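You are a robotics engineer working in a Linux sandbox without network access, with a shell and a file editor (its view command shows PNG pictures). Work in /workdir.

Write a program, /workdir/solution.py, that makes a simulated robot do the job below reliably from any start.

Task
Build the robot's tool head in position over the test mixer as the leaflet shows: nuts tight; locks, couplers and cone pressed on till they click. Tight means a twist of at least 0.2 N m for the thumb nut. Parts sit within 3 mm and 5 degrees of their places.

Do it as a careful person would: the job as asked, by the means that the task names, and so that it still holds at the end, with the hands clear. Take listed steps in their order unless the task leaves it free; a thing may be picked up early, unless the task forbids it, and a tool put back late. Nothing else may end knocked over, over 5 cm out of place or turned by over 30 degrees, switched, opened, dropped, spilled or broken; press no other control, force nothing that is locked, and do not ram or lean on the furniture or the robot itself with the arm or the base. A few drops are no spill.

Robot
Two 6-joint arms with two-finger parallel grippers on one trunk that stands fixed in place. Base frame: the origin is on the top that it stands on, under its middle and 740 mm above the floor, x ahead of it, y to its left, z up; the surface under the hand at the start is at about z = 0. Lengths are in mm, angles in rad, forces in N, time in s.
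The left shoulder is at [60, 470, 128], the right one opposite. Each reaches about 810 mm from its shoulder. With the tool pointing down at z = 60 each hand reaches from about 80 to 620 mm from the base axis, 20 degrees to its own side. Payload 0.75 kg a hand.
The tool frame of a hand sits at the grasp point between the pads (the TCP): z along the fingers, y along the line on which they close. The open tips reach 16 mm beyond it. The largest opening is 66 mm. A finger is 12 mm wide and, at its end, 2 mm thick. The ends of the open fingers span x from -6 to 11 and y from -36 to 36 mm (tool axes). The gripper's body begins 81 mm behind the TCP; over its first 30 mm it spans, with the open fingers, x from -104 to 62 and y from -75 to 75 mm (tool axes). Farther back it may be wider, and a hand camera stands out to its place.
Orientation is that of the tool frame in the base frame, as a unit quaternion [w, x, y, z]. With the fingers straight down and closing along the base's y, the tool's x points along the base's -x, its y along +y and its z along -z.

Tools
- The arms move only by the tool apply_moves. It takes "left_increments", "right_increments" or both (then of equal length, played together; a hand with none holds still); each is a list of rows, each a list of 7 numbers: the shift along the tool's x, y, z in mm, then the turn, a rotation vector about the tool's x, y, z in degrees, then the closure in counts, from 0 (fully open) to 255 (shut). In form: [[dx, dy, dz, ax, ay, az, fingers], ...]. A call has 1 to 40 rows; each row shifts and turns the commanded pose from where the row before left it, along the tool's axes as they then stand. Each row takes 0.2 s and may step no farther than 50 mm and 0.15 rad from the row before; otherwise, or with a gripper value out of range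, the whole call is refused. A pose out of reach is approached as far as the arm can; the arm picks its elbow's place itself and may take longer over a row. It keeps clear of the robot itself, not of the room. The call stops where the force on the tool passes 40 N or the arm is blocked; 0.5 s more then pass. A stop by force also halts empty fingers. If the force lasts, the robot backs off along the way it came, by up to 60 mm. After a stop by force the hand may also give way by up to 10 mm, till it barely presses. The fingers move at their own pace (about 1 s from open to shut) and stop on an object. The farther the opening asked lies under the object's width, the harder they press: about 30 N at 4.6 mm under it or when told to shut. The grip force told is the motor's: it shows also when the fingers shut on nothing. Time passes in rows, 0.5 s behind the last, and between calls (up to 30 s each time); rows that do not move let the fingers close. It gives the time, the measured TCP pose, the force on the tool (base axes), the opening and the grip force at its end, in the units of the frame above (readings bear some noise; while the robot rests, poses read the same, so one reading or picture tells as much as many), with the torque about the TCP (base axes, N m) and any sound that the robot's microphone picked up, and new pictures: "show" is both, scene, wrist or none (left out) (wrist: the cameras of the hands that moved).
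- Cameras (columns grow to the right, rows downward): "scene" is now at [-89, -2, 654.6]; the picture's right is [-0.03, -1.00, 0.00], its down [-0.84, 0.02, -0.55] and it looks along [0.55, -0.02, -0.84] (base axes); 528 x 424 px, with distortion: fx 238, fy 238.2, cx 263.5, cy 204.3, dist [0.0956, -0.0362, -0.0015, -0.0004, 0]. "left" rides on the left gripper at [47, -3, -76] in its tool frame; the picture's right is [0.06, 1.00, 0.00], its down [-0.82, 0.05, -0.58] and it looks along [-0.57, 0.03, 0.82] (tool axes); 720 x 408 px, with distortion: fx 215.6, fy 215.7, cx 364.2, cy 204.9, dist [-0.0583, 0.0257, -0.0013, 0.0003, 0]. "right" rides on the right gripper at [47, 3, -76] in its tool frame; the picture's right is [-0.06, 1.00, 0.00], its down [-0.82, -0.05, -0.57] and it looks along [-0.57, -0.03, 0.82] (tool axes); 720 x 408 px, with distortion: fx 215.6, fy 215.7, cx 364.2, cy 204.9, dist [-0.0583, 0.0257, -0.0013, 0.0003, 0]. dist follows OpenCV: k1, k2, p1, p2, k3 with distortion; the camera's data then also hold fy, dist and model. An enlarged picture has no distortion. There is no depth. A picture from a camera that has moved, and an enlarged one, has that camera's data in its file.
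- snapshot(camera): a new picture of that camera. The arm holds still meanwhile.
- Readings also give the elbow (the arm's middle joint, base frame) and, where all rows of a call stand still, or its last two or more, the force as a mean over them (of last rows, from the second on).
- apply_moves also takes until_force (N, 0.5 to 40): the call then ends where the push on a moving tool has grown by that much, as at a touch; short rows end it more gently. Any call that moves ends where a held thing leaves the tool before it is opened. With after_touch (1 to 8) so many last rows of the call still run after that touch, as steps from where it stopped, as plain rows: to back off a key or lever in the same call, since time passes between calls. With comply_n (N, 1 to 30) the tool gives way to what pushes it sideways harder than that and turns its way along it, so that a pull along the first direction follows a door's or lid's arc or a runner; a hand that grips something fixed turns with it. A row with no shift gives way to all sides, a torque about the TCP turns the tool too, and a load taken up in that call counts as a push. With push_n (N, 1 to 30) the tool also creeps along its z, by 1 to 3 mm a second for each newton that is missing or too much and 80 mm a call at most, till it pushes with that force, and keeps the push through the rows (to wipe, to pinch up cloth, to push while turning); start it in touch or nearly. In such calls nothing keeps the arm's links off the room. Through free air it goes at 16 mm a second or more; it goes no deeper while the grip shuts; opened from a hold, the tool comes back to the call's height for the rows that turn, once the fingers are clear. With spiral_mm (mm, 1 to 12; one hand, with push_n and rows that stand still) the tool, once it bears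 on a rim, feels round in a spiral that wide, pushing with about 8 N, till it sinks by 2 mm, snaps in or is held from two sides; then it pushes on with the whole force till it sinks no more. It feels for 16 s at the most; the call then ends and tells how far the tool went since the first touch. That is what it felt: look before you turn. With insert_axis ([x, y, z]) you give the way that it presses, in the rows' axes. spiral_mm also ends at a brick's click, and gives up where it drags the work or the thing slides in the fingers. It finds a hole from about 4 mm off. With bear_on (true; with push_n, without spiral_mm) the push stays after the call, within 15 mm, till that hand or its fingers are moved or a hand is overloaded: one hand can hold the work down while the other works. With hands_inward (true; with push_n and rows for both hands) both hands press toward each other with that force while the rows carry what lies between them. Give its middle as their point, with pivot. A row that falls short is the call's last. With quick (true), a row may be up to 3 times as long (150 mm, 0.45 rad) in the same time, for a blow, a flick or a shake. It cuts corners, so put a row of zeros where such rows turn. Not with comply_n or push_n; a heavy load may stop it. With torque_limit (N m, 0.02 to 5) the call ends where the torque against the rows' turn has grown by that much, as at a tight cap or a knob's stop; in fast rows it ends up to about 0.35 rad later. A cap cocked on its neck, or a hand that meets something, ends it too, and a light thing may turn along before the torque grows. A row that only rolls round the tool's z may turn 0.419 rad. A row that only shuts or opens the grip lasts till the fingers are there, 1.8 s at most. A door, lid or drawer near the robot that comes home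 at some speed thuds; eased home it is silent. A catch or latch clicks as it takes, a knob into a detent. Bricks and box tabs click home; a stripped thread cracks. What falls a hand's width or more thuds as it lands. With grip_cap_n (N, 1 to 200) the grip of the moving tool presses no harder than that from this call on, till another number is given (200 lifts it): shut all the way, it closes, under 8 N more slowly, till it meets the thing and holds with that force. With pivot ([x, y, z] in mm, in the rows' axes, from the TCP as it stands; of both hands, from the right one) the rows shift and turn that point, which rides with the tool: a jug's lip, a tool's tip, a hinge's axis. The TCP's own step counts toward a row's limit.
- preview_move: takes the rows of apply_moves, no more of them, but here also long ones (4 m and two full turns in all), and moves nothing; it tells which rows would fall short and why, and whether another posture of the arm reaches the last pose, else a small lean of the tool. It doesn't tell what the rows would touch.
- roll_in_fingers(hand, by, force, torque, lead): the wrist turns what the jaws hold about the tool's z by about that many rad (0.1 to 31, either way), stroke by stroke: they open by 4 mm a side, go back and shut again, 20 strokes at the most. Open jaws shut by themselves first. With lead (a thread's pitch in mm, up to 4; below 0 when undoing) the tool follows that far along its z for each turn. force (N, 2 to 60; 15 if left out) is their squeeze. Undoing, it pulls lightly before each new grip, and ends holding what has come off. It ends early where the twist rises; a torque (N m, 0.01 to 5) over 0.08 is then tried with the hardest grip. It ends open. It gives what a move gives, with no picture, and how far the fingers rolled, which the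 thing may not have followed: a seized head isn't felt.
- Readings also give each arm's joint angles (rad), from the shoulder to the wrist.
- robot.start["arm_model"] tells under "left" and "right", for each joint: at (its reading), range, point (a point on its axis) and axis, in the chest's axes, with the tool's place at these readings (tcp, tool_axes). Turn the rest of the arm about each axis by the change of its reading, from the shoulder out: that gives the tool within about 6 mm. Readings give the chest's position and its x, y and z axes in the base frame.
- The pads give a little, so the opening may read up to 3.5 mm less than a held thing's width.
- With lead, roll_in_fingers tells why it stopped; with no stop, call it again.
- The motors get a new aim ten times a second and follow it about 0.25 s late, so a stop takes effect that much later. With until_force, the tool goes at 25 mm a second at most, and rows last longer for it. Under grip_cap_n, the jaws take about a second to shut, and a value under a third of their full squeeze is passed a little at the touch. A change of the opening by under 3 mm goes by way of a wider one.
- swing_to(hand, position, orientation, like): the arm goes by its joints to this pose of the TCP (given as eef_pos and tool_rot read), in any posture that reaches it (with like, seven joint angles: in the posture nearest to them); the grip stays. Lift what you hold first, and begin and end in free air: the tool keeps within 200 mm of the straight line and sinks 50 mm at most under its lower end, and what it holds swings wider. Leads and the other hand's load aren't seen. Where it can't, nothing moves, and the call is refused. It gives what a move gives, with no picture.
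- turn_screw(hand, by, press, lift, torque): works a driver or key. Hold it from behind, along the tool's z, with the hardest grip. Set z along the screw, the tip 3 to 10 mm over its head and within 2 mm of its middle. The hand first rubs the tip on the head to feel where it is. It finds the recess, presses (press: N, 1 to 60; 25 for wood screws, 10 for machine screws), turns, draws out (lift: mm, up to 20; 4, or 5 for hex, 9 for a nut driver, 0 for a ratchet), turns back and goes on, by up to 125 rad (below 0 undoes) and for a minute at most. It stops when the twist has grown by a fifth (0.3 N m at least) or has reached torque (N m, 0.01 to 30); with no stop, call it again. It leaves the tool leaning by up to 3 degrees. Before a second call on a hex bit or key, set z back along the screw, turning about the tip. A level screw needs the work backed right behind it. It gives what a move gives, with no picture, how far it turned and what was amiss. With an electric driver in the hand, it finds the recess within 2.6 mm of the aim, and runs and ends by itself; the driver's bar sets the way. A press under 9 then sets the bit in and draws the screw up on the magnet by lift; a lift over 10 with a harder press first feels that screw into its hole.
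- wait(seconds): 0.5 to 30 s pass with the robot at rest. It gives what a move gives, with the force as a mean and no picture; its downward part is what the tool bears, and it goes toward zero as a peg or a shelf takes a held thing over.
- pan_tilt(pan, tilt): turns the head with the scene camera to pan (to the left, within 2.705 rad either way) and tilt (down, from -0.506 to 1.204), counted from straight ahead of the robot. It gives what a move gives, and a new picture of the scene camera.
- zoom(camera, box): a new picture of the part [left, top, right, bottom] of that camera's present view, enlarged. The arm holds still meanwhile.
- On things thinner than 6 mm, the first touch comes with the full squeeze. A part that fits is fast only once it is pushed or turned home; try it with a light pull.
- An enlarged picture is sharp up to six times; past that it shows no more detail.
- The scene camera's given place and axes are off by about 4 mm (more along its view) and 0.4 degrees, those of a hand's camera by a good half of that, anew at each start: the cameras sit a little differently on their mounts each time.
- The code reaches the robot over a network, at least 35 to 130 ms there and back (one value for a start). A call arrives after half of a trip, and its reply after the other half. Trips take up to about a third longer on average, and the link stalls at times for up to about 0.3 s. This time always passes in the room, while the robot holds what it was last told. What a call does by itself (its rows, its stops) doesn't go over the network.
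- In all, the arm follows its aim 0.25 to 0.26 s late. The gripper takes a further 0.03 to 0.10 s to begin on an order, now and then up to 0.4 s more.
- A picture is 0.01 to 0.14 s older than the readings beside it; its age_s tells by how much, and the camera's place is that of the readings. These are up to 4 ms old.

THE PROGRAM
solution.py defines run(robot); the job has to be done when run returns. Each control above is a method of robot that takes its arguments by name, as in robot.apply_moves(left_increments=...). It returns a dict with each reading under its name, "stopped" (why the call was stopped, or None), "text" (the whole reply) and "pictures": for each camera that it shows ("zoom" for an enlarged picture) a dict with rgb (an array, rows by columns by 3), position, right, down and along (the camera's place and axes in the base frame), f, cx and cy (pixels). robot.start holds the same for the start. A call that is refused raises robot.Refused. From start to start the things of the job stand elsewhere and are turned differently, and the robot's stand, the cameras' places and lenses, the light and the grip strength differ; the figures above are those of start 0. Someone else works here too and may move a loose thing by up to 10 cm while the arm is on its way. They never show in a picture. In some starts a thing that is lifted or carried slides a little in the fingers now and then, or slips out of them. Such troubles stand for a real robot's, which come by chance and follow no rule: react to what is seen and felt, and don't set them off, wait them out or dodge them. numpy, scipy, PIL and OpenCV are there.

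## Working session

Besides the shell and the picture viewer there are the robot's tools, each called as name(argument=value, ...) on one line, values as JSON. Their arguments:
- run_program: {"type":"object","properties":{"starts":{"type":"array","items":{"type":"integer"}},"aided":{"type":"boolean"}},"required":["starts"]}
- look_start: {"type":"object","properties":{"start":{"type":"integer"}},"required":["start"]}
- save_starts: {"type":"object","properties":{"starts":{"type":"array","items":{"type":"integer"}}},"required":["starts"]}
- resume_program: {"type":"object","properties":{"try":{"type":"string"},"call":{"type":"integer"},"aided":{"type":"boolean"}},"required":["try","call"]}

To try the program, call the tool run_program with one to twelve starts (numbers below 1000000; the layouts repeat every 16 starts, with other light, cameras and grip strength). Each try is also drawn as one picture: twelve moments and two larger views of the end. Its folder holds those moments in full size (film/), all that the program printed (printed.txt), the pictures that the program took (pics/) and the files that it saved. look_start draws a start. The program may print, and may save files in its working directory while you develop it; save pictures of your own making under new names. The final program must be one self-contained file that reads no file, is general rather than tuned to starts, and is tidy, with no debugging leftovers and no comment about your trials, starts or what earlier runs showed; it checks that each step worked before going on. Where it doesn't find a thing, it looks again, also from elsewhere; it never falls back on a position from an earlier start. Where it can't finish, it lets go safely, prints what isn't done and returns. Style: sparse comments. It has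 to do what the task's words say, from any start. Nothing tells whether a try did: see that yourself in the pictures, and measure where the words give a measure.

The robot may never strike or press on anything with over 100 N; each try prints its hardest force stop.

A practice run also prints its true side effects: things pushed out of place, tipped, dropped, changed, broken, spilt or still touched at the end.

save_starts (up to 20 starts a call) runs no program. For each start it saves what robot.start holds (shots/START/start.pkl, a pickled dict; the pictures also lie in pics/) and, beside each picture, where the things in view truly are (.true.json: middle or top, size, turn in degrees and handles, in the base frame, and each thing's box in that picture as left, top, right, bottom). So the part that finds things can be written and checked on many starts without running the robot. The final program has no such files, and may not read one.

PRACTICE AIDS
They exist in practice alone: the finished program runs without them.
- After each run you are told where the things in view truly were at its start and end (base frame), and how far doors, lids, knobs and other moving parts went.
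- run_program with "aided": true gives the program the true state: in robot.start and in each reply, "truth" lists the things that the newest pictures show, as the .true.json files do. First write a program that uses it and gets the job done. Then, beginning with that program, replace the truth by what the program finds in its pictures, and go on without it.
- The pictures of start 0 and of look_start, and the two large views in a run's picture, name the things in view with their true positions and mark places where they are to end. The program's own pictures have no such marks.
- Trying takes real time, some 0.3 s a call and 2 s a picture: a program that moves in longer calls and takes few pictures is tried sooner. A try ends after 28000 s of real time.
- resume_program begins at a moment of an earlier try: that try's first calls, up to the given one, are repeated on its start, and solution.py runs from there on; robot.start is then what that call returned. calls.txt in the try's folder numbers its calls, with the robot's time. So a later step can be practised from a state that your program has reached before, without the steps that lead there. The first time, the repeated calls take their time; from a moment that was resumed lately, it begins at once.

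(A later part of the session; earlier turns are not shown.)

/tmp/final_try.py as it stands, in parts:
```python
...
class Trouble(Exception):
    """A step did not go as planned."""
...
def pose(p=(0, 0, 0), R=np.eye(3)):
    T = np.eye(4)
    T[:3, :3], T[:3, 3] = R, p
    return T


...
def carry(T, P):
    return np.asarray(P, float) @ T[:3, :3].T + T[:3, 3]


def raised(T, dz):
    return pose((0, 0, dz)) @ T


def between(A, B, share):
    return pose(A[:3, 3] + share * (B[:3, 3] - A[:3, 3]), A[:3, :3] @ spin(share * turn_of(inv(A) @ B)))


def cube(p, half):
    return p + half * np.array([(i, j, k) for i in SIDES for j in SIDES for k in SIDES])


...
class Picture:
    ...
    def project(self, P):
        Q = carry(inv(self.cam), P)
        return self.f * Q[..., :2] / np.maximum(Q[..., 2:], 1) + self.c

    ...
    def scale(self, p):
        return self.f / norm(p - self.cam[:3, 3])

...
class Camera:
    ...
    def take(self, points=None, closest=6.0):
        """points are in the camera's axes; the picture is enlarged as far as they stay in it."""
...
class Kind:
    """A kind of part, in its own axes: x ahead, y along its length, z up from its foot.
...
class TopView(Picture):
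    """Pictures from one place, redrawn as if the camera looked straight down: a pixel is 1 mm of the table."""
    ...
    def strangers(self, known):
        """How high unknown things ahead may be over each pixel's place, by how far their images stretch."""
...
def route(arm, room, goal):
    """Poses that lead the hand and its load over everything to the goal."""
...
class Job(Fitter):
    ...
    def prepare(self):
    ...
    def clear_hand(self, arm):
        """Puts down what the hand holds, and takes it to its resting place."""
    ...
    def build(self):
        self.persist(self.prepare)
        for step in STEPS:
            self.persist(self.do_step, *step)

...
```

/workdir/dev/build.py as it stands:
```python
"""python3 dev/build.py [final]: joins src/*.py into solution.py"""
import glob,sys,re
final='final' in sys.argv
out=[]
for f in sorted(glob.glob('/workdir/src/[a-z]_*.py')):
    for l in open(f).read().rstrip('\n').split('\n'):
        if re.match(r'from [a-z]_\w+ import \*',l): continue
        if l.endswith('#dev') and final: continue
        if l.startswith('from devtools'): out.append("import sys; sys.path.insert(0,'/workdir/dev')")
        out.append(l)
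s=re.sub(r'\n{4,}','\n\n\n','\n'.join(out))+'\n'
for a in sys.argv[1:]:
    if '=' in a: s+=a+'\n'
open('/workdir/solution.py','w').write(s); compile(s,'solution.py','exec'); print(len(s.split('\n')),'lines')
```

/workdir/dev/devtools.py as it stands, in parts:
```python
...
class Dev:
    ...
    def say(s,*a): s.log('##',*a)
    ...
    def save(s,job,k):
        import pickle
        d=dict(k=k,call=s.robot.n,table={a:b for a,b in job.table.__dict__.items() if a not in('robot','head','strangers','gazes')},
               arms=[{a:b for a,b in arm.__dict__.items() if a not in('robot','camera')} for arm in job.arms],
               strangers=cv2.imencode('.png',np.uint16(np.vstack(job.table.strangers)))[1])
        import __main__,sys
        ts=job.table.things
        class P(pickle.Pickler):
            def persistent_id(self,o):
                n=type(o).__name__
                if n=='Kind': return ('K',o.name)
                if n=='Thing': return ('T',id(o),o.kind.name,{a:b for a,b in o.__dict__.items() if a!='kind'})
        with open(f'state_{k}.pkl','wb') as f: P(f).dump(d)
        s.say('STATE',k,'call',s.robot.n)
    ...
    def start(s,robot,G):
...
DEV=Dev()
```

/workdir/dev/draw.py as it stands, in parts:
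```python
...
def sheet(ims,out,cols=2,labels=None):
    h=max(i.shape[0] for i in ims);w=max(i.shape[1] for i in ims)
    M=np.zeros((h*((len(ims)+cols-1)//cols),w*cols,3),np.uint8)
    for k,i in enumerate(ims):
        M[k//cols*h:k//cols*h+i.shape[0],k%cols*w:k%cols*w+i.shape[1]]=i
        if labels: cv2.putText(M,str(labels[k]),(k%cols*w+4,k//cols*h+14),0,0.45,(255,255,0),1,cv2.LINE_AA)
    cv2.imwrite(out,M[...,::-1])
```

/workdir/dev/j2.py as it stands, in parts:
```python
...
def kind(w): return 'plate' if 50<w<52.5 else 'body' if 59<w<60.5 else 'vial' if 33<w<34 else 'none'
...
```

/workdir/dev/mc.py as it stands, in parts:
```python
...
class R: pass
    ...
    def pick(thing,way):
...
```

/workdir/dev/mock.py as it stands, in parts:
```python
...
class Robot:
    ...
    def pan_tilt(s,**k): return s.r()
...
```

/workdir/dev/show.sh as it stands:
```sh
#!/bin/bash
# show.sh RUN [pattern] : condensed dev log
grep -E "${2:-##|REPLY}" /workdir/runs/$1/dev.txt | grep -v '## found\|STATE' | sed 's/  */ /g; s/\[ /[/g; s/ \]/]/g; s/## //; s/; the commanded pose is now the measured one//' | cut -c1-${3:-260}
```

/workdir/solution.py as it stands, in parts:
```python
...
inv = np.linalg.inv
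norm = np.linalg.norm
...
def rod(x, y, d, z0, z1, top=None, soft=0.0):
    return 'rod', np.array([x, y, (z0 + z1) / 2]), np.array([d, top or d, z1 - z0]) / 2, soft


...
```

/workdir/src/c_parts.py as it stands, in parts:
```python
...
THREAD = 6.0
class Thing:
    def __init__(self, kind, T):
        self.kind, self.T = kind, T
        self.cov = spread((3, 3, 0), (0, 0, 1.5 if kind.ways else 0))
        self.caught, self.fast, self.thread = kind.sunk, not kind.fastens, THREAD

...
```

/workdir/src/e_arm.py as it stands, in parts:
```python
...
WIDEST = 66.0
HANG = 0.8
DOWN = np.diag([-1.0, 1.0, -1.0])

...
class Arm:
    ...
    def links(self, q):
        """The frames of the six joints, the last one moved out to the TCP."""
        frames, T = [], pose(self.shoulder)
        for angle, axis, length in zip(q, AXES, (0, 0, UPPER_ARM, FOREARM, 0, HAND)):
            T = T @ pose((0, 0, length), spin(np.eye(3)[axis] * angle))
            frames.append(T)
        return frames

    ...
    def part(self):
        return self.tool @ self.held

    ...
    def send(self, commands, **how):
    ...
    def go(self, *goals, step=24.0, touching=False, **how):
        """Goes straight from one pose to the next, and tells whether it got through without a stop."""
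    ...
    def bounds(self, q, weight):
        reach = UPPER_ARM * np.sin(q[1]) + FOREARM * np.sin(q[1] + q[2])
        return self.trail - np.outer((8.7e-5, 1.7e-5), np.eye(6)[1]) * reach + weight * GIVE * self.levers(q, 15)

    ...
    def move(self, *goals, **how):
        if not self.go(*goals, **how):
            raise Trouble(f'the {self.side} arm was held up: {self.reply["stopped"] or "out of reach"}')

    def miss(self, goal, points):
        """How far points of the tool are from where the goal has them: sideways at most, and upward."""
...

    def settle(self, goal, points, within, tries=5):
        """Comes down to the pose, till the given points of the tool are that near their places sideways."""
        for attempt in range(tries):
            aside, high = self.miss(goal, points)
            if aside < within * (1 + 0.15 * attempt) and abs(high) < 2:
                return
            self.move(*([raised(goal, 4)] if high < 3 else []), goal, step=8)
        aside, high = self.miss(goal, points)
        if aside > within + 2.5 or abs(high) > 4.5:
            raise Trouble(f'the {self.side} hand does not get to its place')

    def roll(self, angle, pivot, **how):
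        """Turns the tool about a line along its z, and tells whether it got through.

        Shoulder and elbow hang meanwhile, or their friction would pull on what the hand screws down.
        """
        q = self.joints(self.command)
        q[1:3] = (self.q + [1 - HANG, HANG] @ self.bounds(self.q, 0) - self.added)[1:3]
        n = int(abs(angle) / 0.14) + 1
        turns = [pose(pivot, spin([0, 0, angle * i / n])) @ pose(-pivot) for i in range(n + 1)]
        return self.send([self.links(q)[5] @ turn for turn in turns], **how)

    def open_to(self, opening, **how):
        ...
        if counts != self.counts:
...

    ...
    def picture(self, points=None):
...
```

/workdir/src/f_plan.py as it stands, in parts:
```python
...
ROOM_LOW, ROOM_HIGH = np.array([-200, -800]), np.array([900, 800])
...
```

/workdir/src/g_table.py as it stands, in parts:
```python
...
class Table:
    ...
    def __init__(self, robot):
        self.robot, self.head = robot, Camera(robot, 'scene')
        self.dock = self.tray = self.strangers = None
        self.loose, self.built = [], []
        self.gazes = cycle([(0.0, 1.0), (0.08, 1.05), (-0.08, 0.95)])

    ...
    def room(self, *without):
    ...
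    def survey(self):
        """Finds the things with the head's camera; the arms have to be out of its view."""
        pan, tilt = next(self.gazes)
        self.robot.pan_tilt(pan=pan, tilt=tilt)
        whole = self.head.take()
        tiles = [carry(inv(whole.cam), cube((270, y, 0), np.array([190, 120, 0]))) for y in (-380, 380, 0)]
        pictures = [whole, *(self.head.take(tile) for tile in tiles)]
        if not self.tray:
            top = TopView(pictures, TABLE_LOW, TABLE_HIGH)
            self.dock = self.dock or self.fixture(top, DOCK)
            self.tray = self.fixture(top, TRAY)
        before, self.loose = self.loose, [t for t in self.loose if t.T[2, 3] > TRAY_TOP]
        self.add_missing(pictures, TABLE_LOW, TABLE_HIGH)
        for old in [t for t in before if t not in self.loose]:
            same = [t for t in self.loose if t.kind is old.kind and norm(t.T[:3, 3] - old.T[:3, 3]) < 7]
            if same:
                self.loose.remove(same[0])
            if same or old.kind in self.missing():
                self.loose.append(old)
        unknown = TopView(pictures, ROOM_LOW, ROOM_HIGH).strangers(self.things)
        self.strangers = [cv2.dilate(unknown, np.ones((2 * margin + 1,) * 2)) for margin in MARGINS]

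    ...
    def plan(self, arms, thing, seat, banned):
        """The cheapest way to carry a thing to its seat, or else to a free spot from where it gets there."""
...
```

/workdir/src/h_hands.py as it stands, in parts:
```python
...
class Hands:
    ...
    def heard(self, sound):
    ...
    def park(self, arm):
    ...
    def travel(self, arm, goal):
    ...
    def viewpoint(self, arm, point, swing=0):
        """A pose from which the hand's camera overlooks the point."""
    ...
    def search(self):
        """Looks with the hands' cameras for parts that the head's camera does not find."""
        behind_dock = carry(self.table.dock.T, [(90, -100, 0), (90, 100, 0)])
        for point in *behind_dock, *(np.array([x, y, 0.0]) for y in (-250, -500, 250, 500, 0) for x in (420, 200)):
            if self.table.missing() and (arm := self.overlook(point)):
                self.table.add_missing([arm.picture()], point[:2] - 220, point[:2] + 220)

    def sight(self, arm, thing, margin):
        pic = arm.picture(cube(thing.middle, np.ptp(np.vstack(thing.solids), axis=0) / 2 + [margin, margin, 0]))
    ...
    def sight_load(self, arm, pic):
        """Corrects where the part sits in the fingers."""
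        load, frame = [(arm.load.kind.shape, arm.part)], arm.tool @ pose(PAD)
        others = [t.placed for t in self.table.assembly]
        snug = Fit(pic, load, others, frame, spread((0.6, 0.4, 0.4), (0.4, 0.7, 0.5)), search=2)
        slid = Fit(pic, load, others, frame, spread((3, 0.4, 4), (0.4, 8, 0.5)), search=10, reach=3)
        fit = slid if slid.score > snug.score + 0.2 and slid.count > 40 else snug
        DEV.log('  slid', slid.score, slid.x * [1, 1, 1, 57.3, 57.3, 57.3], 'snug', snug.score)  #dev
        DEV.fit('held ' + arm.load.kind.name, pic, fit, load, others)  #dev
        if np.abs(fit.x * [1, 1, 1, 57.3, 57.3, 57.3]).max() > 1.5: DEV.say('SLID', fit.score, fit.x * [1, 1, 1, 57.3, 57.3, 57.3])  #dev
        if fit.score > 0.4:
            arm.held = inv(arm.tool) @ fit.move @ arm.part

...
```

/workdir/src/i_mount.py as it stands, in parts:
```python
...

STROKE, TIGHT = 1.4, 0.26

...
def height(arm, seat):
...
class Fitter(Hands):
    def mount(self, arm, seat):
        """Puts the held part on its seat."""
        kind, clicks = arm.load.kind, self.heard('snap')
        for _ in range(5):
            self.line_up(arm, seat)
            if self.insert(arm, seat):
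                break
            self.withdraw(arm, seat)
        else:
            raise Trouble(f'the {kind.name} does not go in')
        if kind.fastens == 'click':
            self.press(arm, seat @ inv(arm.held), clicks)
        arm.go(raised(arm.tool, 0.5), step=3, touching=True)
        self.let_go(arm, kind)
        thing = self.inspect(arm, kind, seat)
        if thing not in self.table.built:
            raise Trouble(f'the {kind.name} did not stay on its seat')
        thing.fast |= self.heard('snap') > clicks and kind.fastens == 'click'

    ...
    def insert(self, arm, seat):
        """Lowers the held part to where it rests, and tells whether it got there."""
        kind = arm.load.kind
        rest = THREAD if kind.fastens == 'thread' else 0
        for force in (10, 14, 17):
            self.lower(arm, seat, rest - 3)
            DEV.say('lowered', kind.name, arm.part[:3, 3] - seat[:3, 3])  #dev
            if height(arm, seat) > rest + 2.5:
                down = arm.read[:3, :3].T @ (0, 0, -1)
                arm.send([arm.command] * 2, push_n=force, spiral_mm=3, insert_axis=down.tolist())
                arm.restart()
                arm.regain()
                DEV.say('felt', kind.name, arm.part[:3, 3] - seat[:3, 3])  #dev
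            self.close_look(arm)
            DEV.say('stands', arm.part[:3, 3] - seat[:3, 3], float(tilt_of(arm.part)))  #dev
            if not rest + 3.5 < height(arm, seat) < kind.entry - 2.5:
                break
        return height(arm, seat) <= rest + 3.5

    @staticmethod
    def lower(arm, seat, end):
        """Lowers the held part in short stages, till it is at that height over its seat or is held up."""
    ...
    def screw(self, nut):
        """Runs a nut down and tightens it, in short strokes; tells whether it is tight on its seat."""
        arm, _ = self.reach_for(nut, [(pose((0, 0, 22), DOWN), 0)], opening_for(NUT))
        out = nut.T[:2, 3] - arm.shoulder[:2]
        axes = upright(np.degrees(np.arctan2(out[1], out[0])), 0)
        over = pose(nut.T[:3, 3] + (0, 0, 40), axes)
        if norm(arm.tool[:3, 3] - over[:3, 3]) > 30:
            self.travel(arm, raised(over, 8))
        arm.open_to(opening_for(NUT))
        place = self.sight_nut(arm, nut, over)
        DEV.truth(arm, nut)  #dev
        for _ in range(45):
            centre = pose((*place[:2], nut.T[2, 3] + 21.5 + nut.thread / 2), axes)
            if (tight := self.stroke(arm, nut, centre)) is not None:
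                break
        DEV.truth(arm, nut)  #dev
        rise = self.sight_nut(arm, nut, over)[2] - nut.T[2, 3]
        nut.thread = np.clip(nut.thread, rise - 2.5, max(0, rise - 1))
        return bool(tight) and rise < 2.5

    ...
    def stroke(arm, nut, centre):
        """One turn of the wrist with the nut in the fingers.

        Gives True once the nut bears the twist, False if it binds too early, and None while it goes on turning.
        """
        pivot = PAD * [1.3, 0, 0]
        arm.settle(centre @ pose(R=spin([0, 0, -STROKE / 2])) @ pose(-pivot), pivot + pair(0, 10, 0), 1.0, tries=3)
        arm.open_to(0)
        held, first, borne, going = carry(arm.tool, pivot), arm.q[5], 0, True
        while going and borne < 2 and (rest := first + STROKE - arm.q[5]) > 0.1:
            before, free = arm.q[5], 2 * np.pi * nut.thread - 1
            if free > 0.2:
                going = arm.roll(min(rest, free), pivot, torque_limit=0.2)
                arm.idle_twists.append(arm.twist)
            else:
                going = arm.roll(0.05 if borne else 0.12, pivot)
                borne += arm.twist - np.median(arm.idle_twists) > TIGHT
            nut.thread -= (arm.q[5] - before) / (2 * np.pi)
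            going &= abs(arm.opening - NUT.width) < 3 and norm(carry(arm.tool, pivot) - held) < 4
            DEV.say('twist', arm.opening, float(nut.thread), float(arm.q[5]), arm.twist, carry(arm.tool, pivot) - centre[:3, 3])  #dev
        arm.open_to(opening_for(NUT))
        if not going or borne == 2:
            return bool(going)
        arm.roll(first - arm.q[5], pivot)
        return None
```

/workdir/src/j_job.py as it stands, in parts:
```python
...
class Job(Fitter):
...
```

```bash
cd /workdir; cp -r src src_031; python3 - <<'E'
import re
def sub(f,a,b,n=1):
    s=open(f).read(); assert s.count(a)>=1,(f,a); open(f,'w').write(s.replace(a,b) if n==0 else s.replace(a,b,n))
f='src/e_arm.py'
sub(f,'''        for attempt in range(tries):
            aside, high = self.miss(goal, points)
            if aside < within * (1 + 0.15 * attempt) and abs(high) < 2:
                return
            self.move(*([raised(goal, 4)] if high < 3 else []), goal, step=8)
        aside, high = self.miss(goal, points)
        if aside > within + 2.5 or abs(high) > 4.5:
            raise Trouble(f'the {self.side} hand does not get to its place')
''','''        for attempt in range(tries + 5):
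            aside, high = self.miss(goal, points)
            most = (within * (1 + 0.15 * attempt), 2) if attempt < tries else (within + 2, 3.5)
            if aside < most[0] and abs(high) < most[1]:
                return
            self.move(*([raised(goal, 4)] if high < 3 else []), goal, step=8)
        raise Trouble(f'the {self.side} hand does not get to its place')

    def hanging(self):
        """The joint commands with which the arm neither pushes nor pulls where it is."""
        low, high = self.bounds(self.q, 0)
        return self.q + low + HANG * (high - low) - self.added

    def relax(self):
        goal = self.links(self.hanging())[5]
        self.send([between(self.command, goal, share) for share in (0.4, 0.7, 1)])
''')
sub(f,"HANG = 0.8\n","HANG = np.array([0.5, 0.8, 0.8, 0.5, 0.5, 0.5])\n")
sub(f,"q[1:3] = (self.q + [1 - HANG, HANG] @ self.bounds(self.q, 0) - self.added)[1:3]","q[1:3] = self.hanging()[1:3]")
f='src/i_mount.py'
sub(f,"        arm.go(raised(arm.tool, 0.5), step=3, touching=True)\n","        arm.relax()\n")
sub(f,'''        rest = THREAD if kind.fastens == 'thread' else 0
        for force in (10, 14, 17):
            self.lower(arm, seat, rest - 3)
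            DEV.say('lowered', kind.name, arm.part[:3, 3] - seat[:3, 3])  #dev
            if height(arm, seat) > rest + 2.5:
''','''        rest, clicks = THREAD if kind.fastens == 'thread' else 0, self.heard('snap')
        near = rest + (4 if kind.fastens == 'click' else 3)
        for force in (10, 14, 17):
            self.lower(arm, seat, rest - 3)
            DEV.say('lowered', kind.name, arm.part[:3, 3] - seat[:3, 3])  #dev
            if height(arm, seat) > near and self.heard('snap') == clicks:
''')
sub(f,'''            if not rest + 3.5 < height(arm, seat) < kind.entry - 2.5:
                break
        return height(arm, seat) <= rest + 3.5
''','''            if height(arm, seat) < near + 0.5 or self.heard('snap') > clicks:
                return True
            if height(arm, seat) > kind.entry - 2.5:
                break
        return False
''')
sub(f,"STROKE, TIGHT = 1.4, 0.26","STROKE, TIGHT, PROOF = 1.4, 0.21, 0.1")
sub(f,"        for _ in range(45):\n            centre","        nut.borne = 0.0\n        for _ in range(45):\n            centre")
sub(f,"return bool(tight) and rise < 2.5","return bool(tight) and -2.2 < rise < 2.5")
sub(f,'''        held, first, borne, going = carry(arm.tool, pivot), arm.q[5], 0, True
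        while going and borne < 2 and (rest''','''        held, first, going = carry(arm.tool, pivot), arm.q[5], True
        while going and nut.borne < PROOF and (rest''')
sub(f,'''                going = arm.roll(0.05 if borne else 0.12, pivot)
                borne += arm.twist - np.median(arm.idle_twists) > TIGHT
''','''                going = arm.roll(0.06 if nut.borne else 0.12, pivot)
                nut.borne += np.clip(arm.twist - np.median(arm.idle_twists) - TIGHT, 0, 0.8 * PROOF)
''')
sub(f,'''        if not going or borne == 2:
            return bool(going)
''','''        if not going or nut.borne >= PROOF:
            return bool(going)
''')
sub('src/c_parts.py',"self.caught, self.fast, self.thread = kind.sunk, not kind.fastens, THREAD","self.caught, self.fast, self.thread, self.borne = kind.sunk, not kind.fastens, THREAD, 0.0")
sub('src/h_hands.py',"slid.score > snug.score + 0.2 and","slid.score > snug.score + max(0.2, 18 / (slid.count + 1)) and")
f='src/g_table.py'
sub(f,"self.dock = self.tray = self.strangers = None","self.dock = self.tray = self.overview = self.strangers = None")
sub(f,'''        unknown = TopView(pictures, ROOM_LOW, ROOM_HIGH).strangers(self.things)
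        self.strangers''','''        self.overview, self.seen = TopView(pictures, ROOM_LOW, ROOM_HIGH), []
        self.map_strangers()

    def map_strangers(self):
        self.seen += [Thing(t.kind, t.T) for t in self.things]
        unknown = self.overview.strangers(self.seen)
        self.strangers''')
sub('src/h_hands.py','''point[:2] - 220, point[:2] + 220)
''','''point[:2] - 220, point[:2] + 220)
                self.table.map_strangers()
''')
E
grep -h "twist" runs/031_start*/dev.txt runs/028_start*/dev.txt | awk '{ if ($5>0.3) print $7 }' | sort -n | awk '{a[NR]=$1} END {print NR, a[int(NR*0.01)], a[int(NR*0.1)], a[int(NR*0.5)], a[int(NR*0.9)], a[int(NR*0.99)], a[NR]}'; cat dev/rec.py dev/draw.py dev/fitlib.py | head -120; cat runs/031_start11/calls.txt | sed -n 604,608p | cut -c1-200
```

```text
653 0.00 0.02 0.05 0.08 0.10 0.13
"""Development recorder: logs every call of the robot with its reply."""
import pickle, time
class Rec:
    def __init__(s,robot,start=None):
        s._r=robot; s.start=start or robot.start; s.Refused=robot.Refused; s.n=0
        s.f=open('log.pkl','wb'); s.put('start',{},s.start)
    def put(s,name,kw,r):
        r=dict(r)
        r['pictures']={c:{k:v for k,v in p.items() if k!='rgb'} for c,p in (r.get('pictures') or {}).items()}
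        pickle.dump((name,kw,r),s.f); s.f.flush()
    def note(s,tag,**kw):
        pickle.dump(('note',dict(kw,tag=tag),{}),s.f); s.f.flush()
    def __getattr__(s,name):
        fn=getattr(s._r,name)
        def call(**kw):
            r=fn(**kw); s.n+=1; s.put(name,kw,r); return r
        return call
def load(d):
    import glob, numpy as np
    from PIL import Image
    out=[]
    with open(d+'/log.pkl','rb') as f:
        while True:
            try: out.append(pickle.load(f))
            except EOFError: break
    files=sorted(glob.glob(d+'/pics/*.png'),key=lambda p:(int(p.split('/')[-1].split('_')[0]),p))
    groups={}
    for p in files: groups.setdefault(int(p.split('/')[-1].split('_')[0]),{})[p.split('_')[-1][:-4]]=p
    it=iter(groups.values())
    zooms=iter([p for p in files if p.endswith('_zoom.png')])
    for name,kw,r in out:
        for c,p in (r.get('pictures') or {}).items():
            if c=='zoom': p['file']=next(zooms,None)
            elif name=='start': p['file']=d+'/pics/000_'+c+'.png'
    return out
def rgb(p):
    import numpy as np
    from PIL import Image
    return dict(p,rgb=np.array(Image.open(p['file']).convert('RGB')))
import cv2, numpy as np
def overlay(pic,groups,scale=2,crop=None):
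    im=cv2.resize(pic.rgb,None,fx=scale,fy=scale,interpolation=cv2.INTER_CUBIC)
    im=(255*(im/255.)**0.75).astype(np.uint8)
    cols=[(0,255,0),(255,0,255),(255,255,0)]
    for g,(things,others) in enumerate(groups):
        if not things: continue
        P,D=pic.edges(things,others,4)
        uv=pic.project(P); ok=pic.clear(uv)
        for u,v in (uv[ok]+0.5)*scale-0.5:
            cv2.circle(im,(int(round(u*16)),int(round(v*16))),12,cols[g%3],-1,cv2.LINE_AA,4)
    return im
def sheet(ims,out,cols=2,labels=None):
    h=max(i.shape[0] for i in ims);w=max(i.shape[1] for i in ims)
    M=np.zeros((h*((len(ims)+cols-1)//cols),w*cols,3),np.uint8)
    for k,i in enumerate(ims):
        M[k//cols*h:k//cols*h+i.shape[0],k%cols*w:k%cols*w+i.shape[1]]=i
        if labels: cv2.putText(M,str(labels[k]),(k%cols*w+4,k//cols*h+14),0,0.45,(255,255,0),1,cv2.LINE_AA)
    cv2.imwrite(out,M[...,::-1])
import os; os.environ['OMP_NUM_THREADS']=os.environ['OPENBLAS_NUM_THREADS']='1'
import sys,glob,pickle,time; sys.path[:0]=['/workdir/dev','/workdir/src']
import rec,draw
from e_arm import *
np.set_printoptions(precision=1,suppress=True,linewidth=200)
K6=np.array([1,1,1,57.3,57.3,57.3]); _L={}
def getfit(run,k):
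    d='/workdir/runs/'+run
    if d not in _L: _L[d]=rec.load(d)
    L=_L[d]; F=pickle.load(open(f'{d}/fits/{k:03d}.pkl','rb'))
    base=int(open(d+'/dev.txt').readline().split(']')[0][1:]); base=base if base>30 else 0
    n=F['call']-base
    while L[n][0]!='zoom': n-=1
    pic=Picture(rec.rgb(L[n][2]['pictures']['zoom'])); pic.cam=F['cam']; pic.mask=cv2.imdecode(F['mask'],0)>0
    return pic,F
604 1140.9 s apply_moves
605 1142.5 s apply_moves
606 1146.3 s apply_moves
607 1147.7 s apply_moves
608 1148.5 s swing_to
```

```bash
cd /workdir; python3 - <<'E'
s=open('dev/devtools.py').read()
s=s.replace("not in('robot','head','strangers','gazes')","not in('robot','head','strangers','gazes','overview','seen')")
open('dev/devtools.py','w').write(s)
s=open('dev/build.py').read()
s=s.replace("    if '=' in a: s+=a+'\\n'","    if '=' in a: s+=a+'\\n'\n    elif a.endswith('.py'): s+='\\n'+open(a).read()")
open('dev/build.py','w').write(s)
E
cat > dev/exp_drop.py <<'E'
import pickle, json
def run(robot):
    robot = DEV.start(robot, globals())
    job = Job(robot); t = job.table
    job.prepare(); DEV.save(job, 0)
    rng = np.random.default_rng(int(abs(robot.start['left_eef_pos'][0]) * 10))
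    data = []
    def truths(r):
        tr = r.get('truth') or []
        return tr['things'] if isinstance(tr, dict) else tr
    order = sorted(t.loose, key=lambda x: -x.kind.radius)
    for thing in order:
        kind = thing.kind
        try:
            seat = raised(t.dock.T, 130)
            way = t.plan(job.arms, thing, seat, [])
            if way.cost == np.inf: continue
            job.pick(thing, way); arm = way.arm
            poses = route(arm, t.room(), raised(way.end, 40) @ way.grip)
            k = int(len(poses) * rng.uniform(0.15, 0.6)) + 1
            arm.move(*poses[:k], step=30)
            arm.load = None; arm.counts = 0; at = arm.part[:3, 3]
            arm.go(*poses[k:k + 6], step=30)
            arm.go(raised(arm.tool, 20)); job.park(arm)
            r = robot.pan_tilt(pan=0.0, tilt=1.0)
            known = [x.T[:2, 3] for x in t.loose if x.kind is kind] + [d['p'][:2] for d in data if d['name'] == kind.name]
            mine = [x for x in truths(r) if x['name'] == kind.name and all(norm(np.array(x['centre'][:2]) - p) > 12 for p in known)]
            DEV.say('dropped', kind.name, at, json.dumps(mine)[:400])
            if not mine: continue
            p = np.array(mine[0]['centre'], float)
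            whole = t.head.take()
            tiles = [carry(inv(whole.cam), cube((270, y, 0), np.array([190, 120, 0]))) for y in (-380, 380, 0)]
            pics = [whole, *(t.head.take(tile) for tile in tiles)]
            views = []
            ghost = Thing(Kind('ghost', [rod(0, 0, 2 * kind.radius + 20, 0, max(2 * p[2], 30) + 10)], (1, 1, 1), None, 0), pose((*p[:2], 0)))
            a = job.arms[int(p[1] > 0)]
            for swing in (-40, 40):
                goal = job.viewpoint(a, p, swing)
                if goal is not None:
                    job.travel(a, goal); a.open_to(WIDEST)
                    views.append(a.picture(cube(p, max(kind.radius, kind.height / 2) + 25)))
            job.park(a)
            pack = lambda q: dict(rgb=cv2.imencode('.png', q.rgb)[1], cam=q.cam, f=q.f, c=q.c, mask=cv2.imencode('.png', q.mask.astype(np.uint8))[1])
            data.append(dict(name=kind.name, p=p, truth=mine[0], at=at, head=[pack(q) for q in pics], views=[pack(q) for q in views],
                             things=[(x.kind.name, x.T) for x in t.things]))
            pickle.dump(data, open('drops.pkl', 'wb'))
            t.built.append(ghost)
        except (Trouble, robot.Refused) as e:
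            DEV.say('TROUBLE', e)
            for arm in job.arms:
                arm.load = None
                with suppress(Trouble): job.clear_hand(arm)
E
python3 dev/build.py dev/exp_drop.py
```

```text
1844 lines
```

run_program(starts=[0,3], aided=true)

```text
start 0: the program ran to its end; ended at 655 s after 319 calls; force stops 0; side effects: th finger0 on the floor; picture: runs/032_start0/film.png
truly, at the start (base frame, mm): setting vial middle [157.0, 101.0, 31.0], turned -98.0 degrees; carrier plate middle [370.0, 206.0, 43.0], turned -95.0 degrees; gripper finger middle [265.0, -235.0, 35.0], turned -90.0 degrees; gripper finger middle [265.0, -290.0, 35.0], turned -90.0 degrees; gripper body middle [264.0, 251.0, 17.0], turned -95.0 degrees; finger sensor middle [325.0, -235.0, 23.0], turned -90.0 degrees; spacer sleeve middle [162.0, 383.0, 10.0], turned -127.0 degrees; finger sensor middle [325.0, -290.0, 23.0], turned -90.0 degrees; spacer sleeve middle [387.0, 334.0, 10.0], turned -66.0 degrees; flange bar middle [459.0, 194.0, 10.0], turned -88.0 degrees; air coupler middle [265.0, -355.0, 26.0], turned -90.0 degrees; thumb nut middle [231.0, -458.0, 7.0], turned -99.0 degrees; dock lock middle [417.0, -146.0, 9.0], turned -73.0 degrees; air coupler middle [325.0, -355.0, 26.0], turned -90.0 degrees; thumb nut middle [323.0, -507.0, 7.0], turned -100.0 degrees; dock lock middle [415.0, -317.0, 9.0], turned -114.0 degrees
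truly, at the end (base frame, mm): setting vial middle [141.0, 73.0, 16.0], turned -86.0 degrees; carrier plate middle [276.0, 201.0, 77.0], turned -94.0 degrees; gripper finger middle [-47.0, -233.0, -734.0], turned -34.0 degrees; gripper finger middle [147.0, -25.0, 6.0], turned 86.0 degrees; gripper body middle [264.0, 251.0, 17.0], turned -95.0 degrees; finger sensor middle [307.0, -202.0, 7.0], turned -94.0 degrees; spacer sleeve middle [162.0, 383.0, 10.0], turned -127.0 degrees; finger sensor middle [309.0, -178.0, 7.0], turned -18.0 degrees; spacer sleeve middle [438.0, 296.0, 10.0], turned -67.0 degrees; flange bar middle [459.0, 194.0, 10.0], turned -88.0 degrees; air coupler middle [285.0, -179.0, 8.0], turned 29.0 degrees; thumb nut middle [263.0, -189.0, 7.0], turned 83.0 degrees; dock lock middle [367.0, -108.0, 9.0], turned -90.0 degrees; air coupler middle [325.0, -355.0, 26.0], turned -96.0 degrees; thumb nut middle [308.0, -345.0, 34.0], turned 25.0 degrees; dock lock middle [542.0, 53.0, 9.0], turned -168.0 degrees

start 3: the program ran to its end; ended at 831 s after 401 calls; force stops 0; side effects: none; picture: runs/032_start3/film.png
truly, at the start (base frame, mm): setting vial middle [240.0, 61.0, 31.0], turned -91.0 degrees; carrier plate middle [325.0, 120.0, 43.0], turned -81.0 degrees; gripper finger middle [265.0, -285.0, 35.0], turned -90.0 degrees; gripper finger middle [265.0, -340.0, 35.0], turned -90.0 degrees; gripper body middle [141.0, 107.0, 17.0], turned -77.0 degrees; finger sensor middle [325.0, -285.0, 23.0], turned -90.0 degrees; spacer sleeve middle [225.0, 192.0, 10.0], turned -98.0 degrees; finger sensor middle [325.0, -340.0, 23.0], turned -90.0 degrees; spacer sleeve middle [242.0, 273.0, 10.0], turned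 -121.0 degrees; flange bar middle [497.0, 56.0, 10.0], turned -128.0 degrees; air coupler middle [265.0, -405.0, 26.0], turned -90.0 degrees; thumb nut middle [171.0, -398.0, 7.0], turned -116.0 degrees; dock lock middle [436.0, -196.0, 9.0], turned -55.0 degrees; air coupler middle [325.0, -405.0, 26.0], turned -90.0 degrees; thumb nut middle [205.0, -453.0, 7.0], turned -57.0 degrees; dock lock middle [438.0, -295.0, 9.0], turned -73.0 degrees
truly, at the end (base frame, mm): setting vial middle [296.0, 63.0, 31.0], turned -113.0 degrees; carrier plate middle [195.0, 19.0, 43.0], turned -104.0 degrees; gripper finger middle [337.0, -231.0, 6.0], turned 10.0 degrees; gripper finger middle [418.0, -340.0, 6.0], turned -24.0 degrees; gripper body middle [140.0, 107.0, 17.0], turned -79.0 degrees; finger sensor middle [319.0, -250.0, 7.0], turned 93.0 degrees; spacer sleeve middle [257.0, 149.0, 8.0], turned -23.0 degrees; finger sensor middle [242.0, -302.0, 13.0], turned -177.0 degrees; spacer sleeve middle [213.0, 168.0, 10.0], turned -179.0 degrees; flange bar middle [462.0, -97.0, 9.0], turned -151.0 degrees; air coupler middle [254.0, -224.0, 8.0], turned -127.0 degrees; thumb nut middle [176.0, -315.0, 14.0], turned 30.0 degrees; dock lock middle [621.0, -143.0, 9.0], turned -108.0 degrees; air coupler middle [574.0, -160.0, 8.0], turned 85.0 degrees; thumb nut middle [205.0, -339.0, 7.0], turned 32.0 degrees; dock lock middle [465.0, 153.0, 9.0], turned 114.0 degrees
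```

```bash
cd /workdir; dev/show.sh 032_start0 "dropped|TROUBLE" 330; dev/show.sh 032_start3 "dropped|TROUBLE" 130; cat > dev/drops.py <<'E'
import os; os.environ['OMP_NUM_THREADS']=os.environ['OPENBLAS_NUM_THREADS']='1'
import sys,pickle,time; sys.path[:0]=['/workdir/dev','/workdir/src']
import draw
import j_job
from j_job import *
np.set_printoptions(precision=1,suppress=True,linewidth=200)
KINDS={v.name:v for v in j_job.__dict__.values() if isinstance(v,Kind)}
def unpack(q):
    c=q['cam']; p=Picture(dict(rgb=cv2.imdecode(q['rgb'],-1),f=q['f'],cx=q['c'][0],cy=q['c'][1],position=c[:3,3],right=c[:3,0],down=c[:3,1],along=c[:3,2]))
    p.mask=cv2.imdecode(q['mask'],0)>0; return p
def load(*runs):
    return [dict(d,run=r) for r in runs for d in pickle.load(open(f'/workdir/runs/{r}/drops.pkl','rb'))]
def crop(pic,p,half,size=200):
    uv=pic.project(p); h=half*pic.scale(p); M=np.array([[size/2/h,0,size/2-uv[0]*size/2/h],[0,size/2/h,size/2-uv[1]*size/2/h]])
    return (255*(cv2.warpAffine(pic.rgb,M,(size,size),flags=cv2.INTER_CUBIC)/255.)**0.75).astype(np.uint8)
if __name__=='__main__':
    ims=[];lab=[]
    for i,d in enumerate(load(*sys.argv[1:])):
        k=KINDS[d['name']]
        for v in d['views'][:1]: ims.append(crop(unpack(v),d['p'],max(k.radius,k.height/2)*1.3+10)); lab.append(f"{i} {d['name']}")
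    draw.sheet(ims,'/workdir/m.png',7,lab)
E
cd dev; python3 drops.py 032_start0 032_start3
```

```text
[53] dropped carrier plate [273.6 205.5 53.9] [{"name": "carrier plate", "centre": [276.0, 201.0, 77.0], "size": [192.0, 52.0, 86.0], "yaw": -94.0, "tilt": 0, "foot_top_z": [34.0, 120.0]}]
[77] dropped changer cone [358. -389.2 168.] []
[94] dropped setting vial [176.5 80.1 81.8] [{"name": "setting vial", "centre": [141.0, 73.0, 16.0], "size": [35.0, 35.0, 62.0], "yaw": -86.0, "tilt": 87, "foot_top_z": [-5.0, 38.0]}]
[118] dropped gripper finger [276.8 -124.7 134.7] [{"name": "gripper finger", "centre": [-47.0, -233.0, -734.0], "size": [14.0, 28.0, 57.0], "yaw": -34.0, "tilt": 86, "foot_top_z": [-743.0, -725.0]}]
[139] dropped gripper finger [278.8 -125.5 143.1] [{"name": "gripper finger", "centre": [147.0, -25.0, 6.0], "size": [14.0, 28.0, 57.0], "yaw": 86.0, "tilt": 86, "foot_top_z": [-3.0, 15.0]}]
[163] dropped thumb nut [265.6 -211.3 125.3] [{"name": "thumb nut", "centre": [264.0, -189.0, 7.0], "size": [27.0, 27.0, 14.0], "yaw": 83.0, "tilt": 180, "foot_top_z": [0.0, 14.0]}]
[187] dropped thumb nut [306.5 -329.4 100.3] [{"name": "thumb nut", "centre": [308.0, -345.0, 34.0], "size": [27.0, 27.0, 14.0], "yaw": 25.0, "tilt": 90, "foot_top_z": [20.0, 48.0]}]
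[210] dropped dock lock [363.1 -103.4 111.7] [{"name": "dock lock", "centre": [367.0, -108.0, 9.0], "size": [18.0, 18.0, 18.0], "yaw": -90.0, "tilt": 0, "foot_top_z": [0.0, 18.0]}]
[234] dropped dock lock [359.6 -196.7 169.5] [{"name": "dock lock", "centre": [542.0, 53.0, 9.0], "size": [18.0, 18.0, 18.0], "yaw": -168.0, "tilt": 90, "foot_top_z": [-1.0, 19.0]}]
[246] TROUBLE the spacer sleeve is not where it was
[262] dropped air coupler [273.4 -207.4 123.6] [{"name": "air coupler", "centre": [293.0, -186.0, 8.0], "size": [15.0, 15.0, 27.0], "yaw": -35.0, "tilt": 90, "foot_top_z": [-2.0, 17.0]}]
[287] dropped finger sensor [306.6 -182.1 170.5] [{"name": "finger sensor", "centre": [320.0, -192.0, 7.0], "size": [14.0, 14.0, 33.0], "yaw": -19.0, "tilt": 90, "foot_top_z": [-1.0, 16.0]}]
[310] dropped finger sensor [316.8 -196.7 98.1] [{"name": "finger sensor", "centre": [307.0, -202.0, 7.0], "size": [14.0, 14.0, 33.0], "yaw": -94.0, "tilt": 90, "foot_top_z": [-3.0, 17.0]}, {"name": "finger sensor", "centre": [309.0, -178.0, 7.0], "size": [14.0, 14.0, 33.0], "yaw": -18.0, "tilt": 90, "foot_top_z": [-3.0, 17.0]}]
[59] dropped carrier plate [210.2 16.1 112.4] [{"name": "carrier plate", "centre": [195.0, 19.0, 43.0], "size": [192.0, 52.0, 86.0
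[87] dropped flange bar [322.7 -86.4 128.6] [{"name": "flange bar", "centre": [462.0, -97.0, 9.0], "size": [124.0, 24.0, 20.0], "y
[110] dropped changer cone [358.6 -384.3 134.2] []
[126] dropped gripper finger [269.3 -286.9 99.6] [{"name": "gripper finger", "centre": [418.0, -340.0, 6.0], "size": [14.0, 28.0, 
[149] dropped gripper finger [269.2 -210.1 131.2] [{"name": "gripper finger", "centre": [322.0, -226.0, 6.0], "size": [14.0, 28.0,
[174] dropped thumb nut [206.3 -382.6 48.9] [{"name": "thumb nut", "centre": [204.0, -339.0, 7.0], "size": [27.0, 27.0, 14.0], "ya
[193] dropped thumb nut [178.1 -330.6 53.7] [{"name": "thumb nut", "centre": [224.0, -288.0, 13.0], "size": [27.0, 27.0, 14.0], "y
[222] dropped dock lock [349.2 -250.6 121.7] [{"name": "dock lock", "centre": [465.0, 153.0, 9.0], "size": [18.0, 18.0, 18.0], "ya
[247] dropped dock lock [352.1 -143.3 172.1] [{"name": "dock lock", "centre": [621.0, -143.0, 9.0], "size": [18.0, 18.0, 18.0], "y
[271] dropped spacer sleeve [249.8 161.4 110.9] [{"name": "spacer sleeve", "centre": [213.0, 168.0, 10.0], "size": [18.0, 18.0, 20
[294] dropped spacer sleeve [248.8 73.7 111.4] [{"name": "spacer sleeve", "centre": [257.0, 149.0, 8.0], "size": [18.0, 18.0, 20.0
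[319] dropped air coupler [271. -276.2 116.9] [{"name": "air coupler", "centre": [303.0, -217.0, 12.0], "size": [15.0, 15.0, 27.0]
[343] dropped air coupler [299.1 -204.6 142.8] [{"name": "air coupler", "centre": [574.0, -160.0, 8.0], "size": [15.0, 15.0, 27.0]
[368] dropped finger sensor [306. -236.4 120.4] [{"name": "finger sensor", "centre": [242.0, -302.0, 13.0], "size": [14.0, 14.0, 3
[392] dropped finger sensor [309.1 -219.1 131.4] [{"name": "finger sensor", "centre": [319.0, -250.0, 7.0], "size": [14.0, 14.0, 3
```

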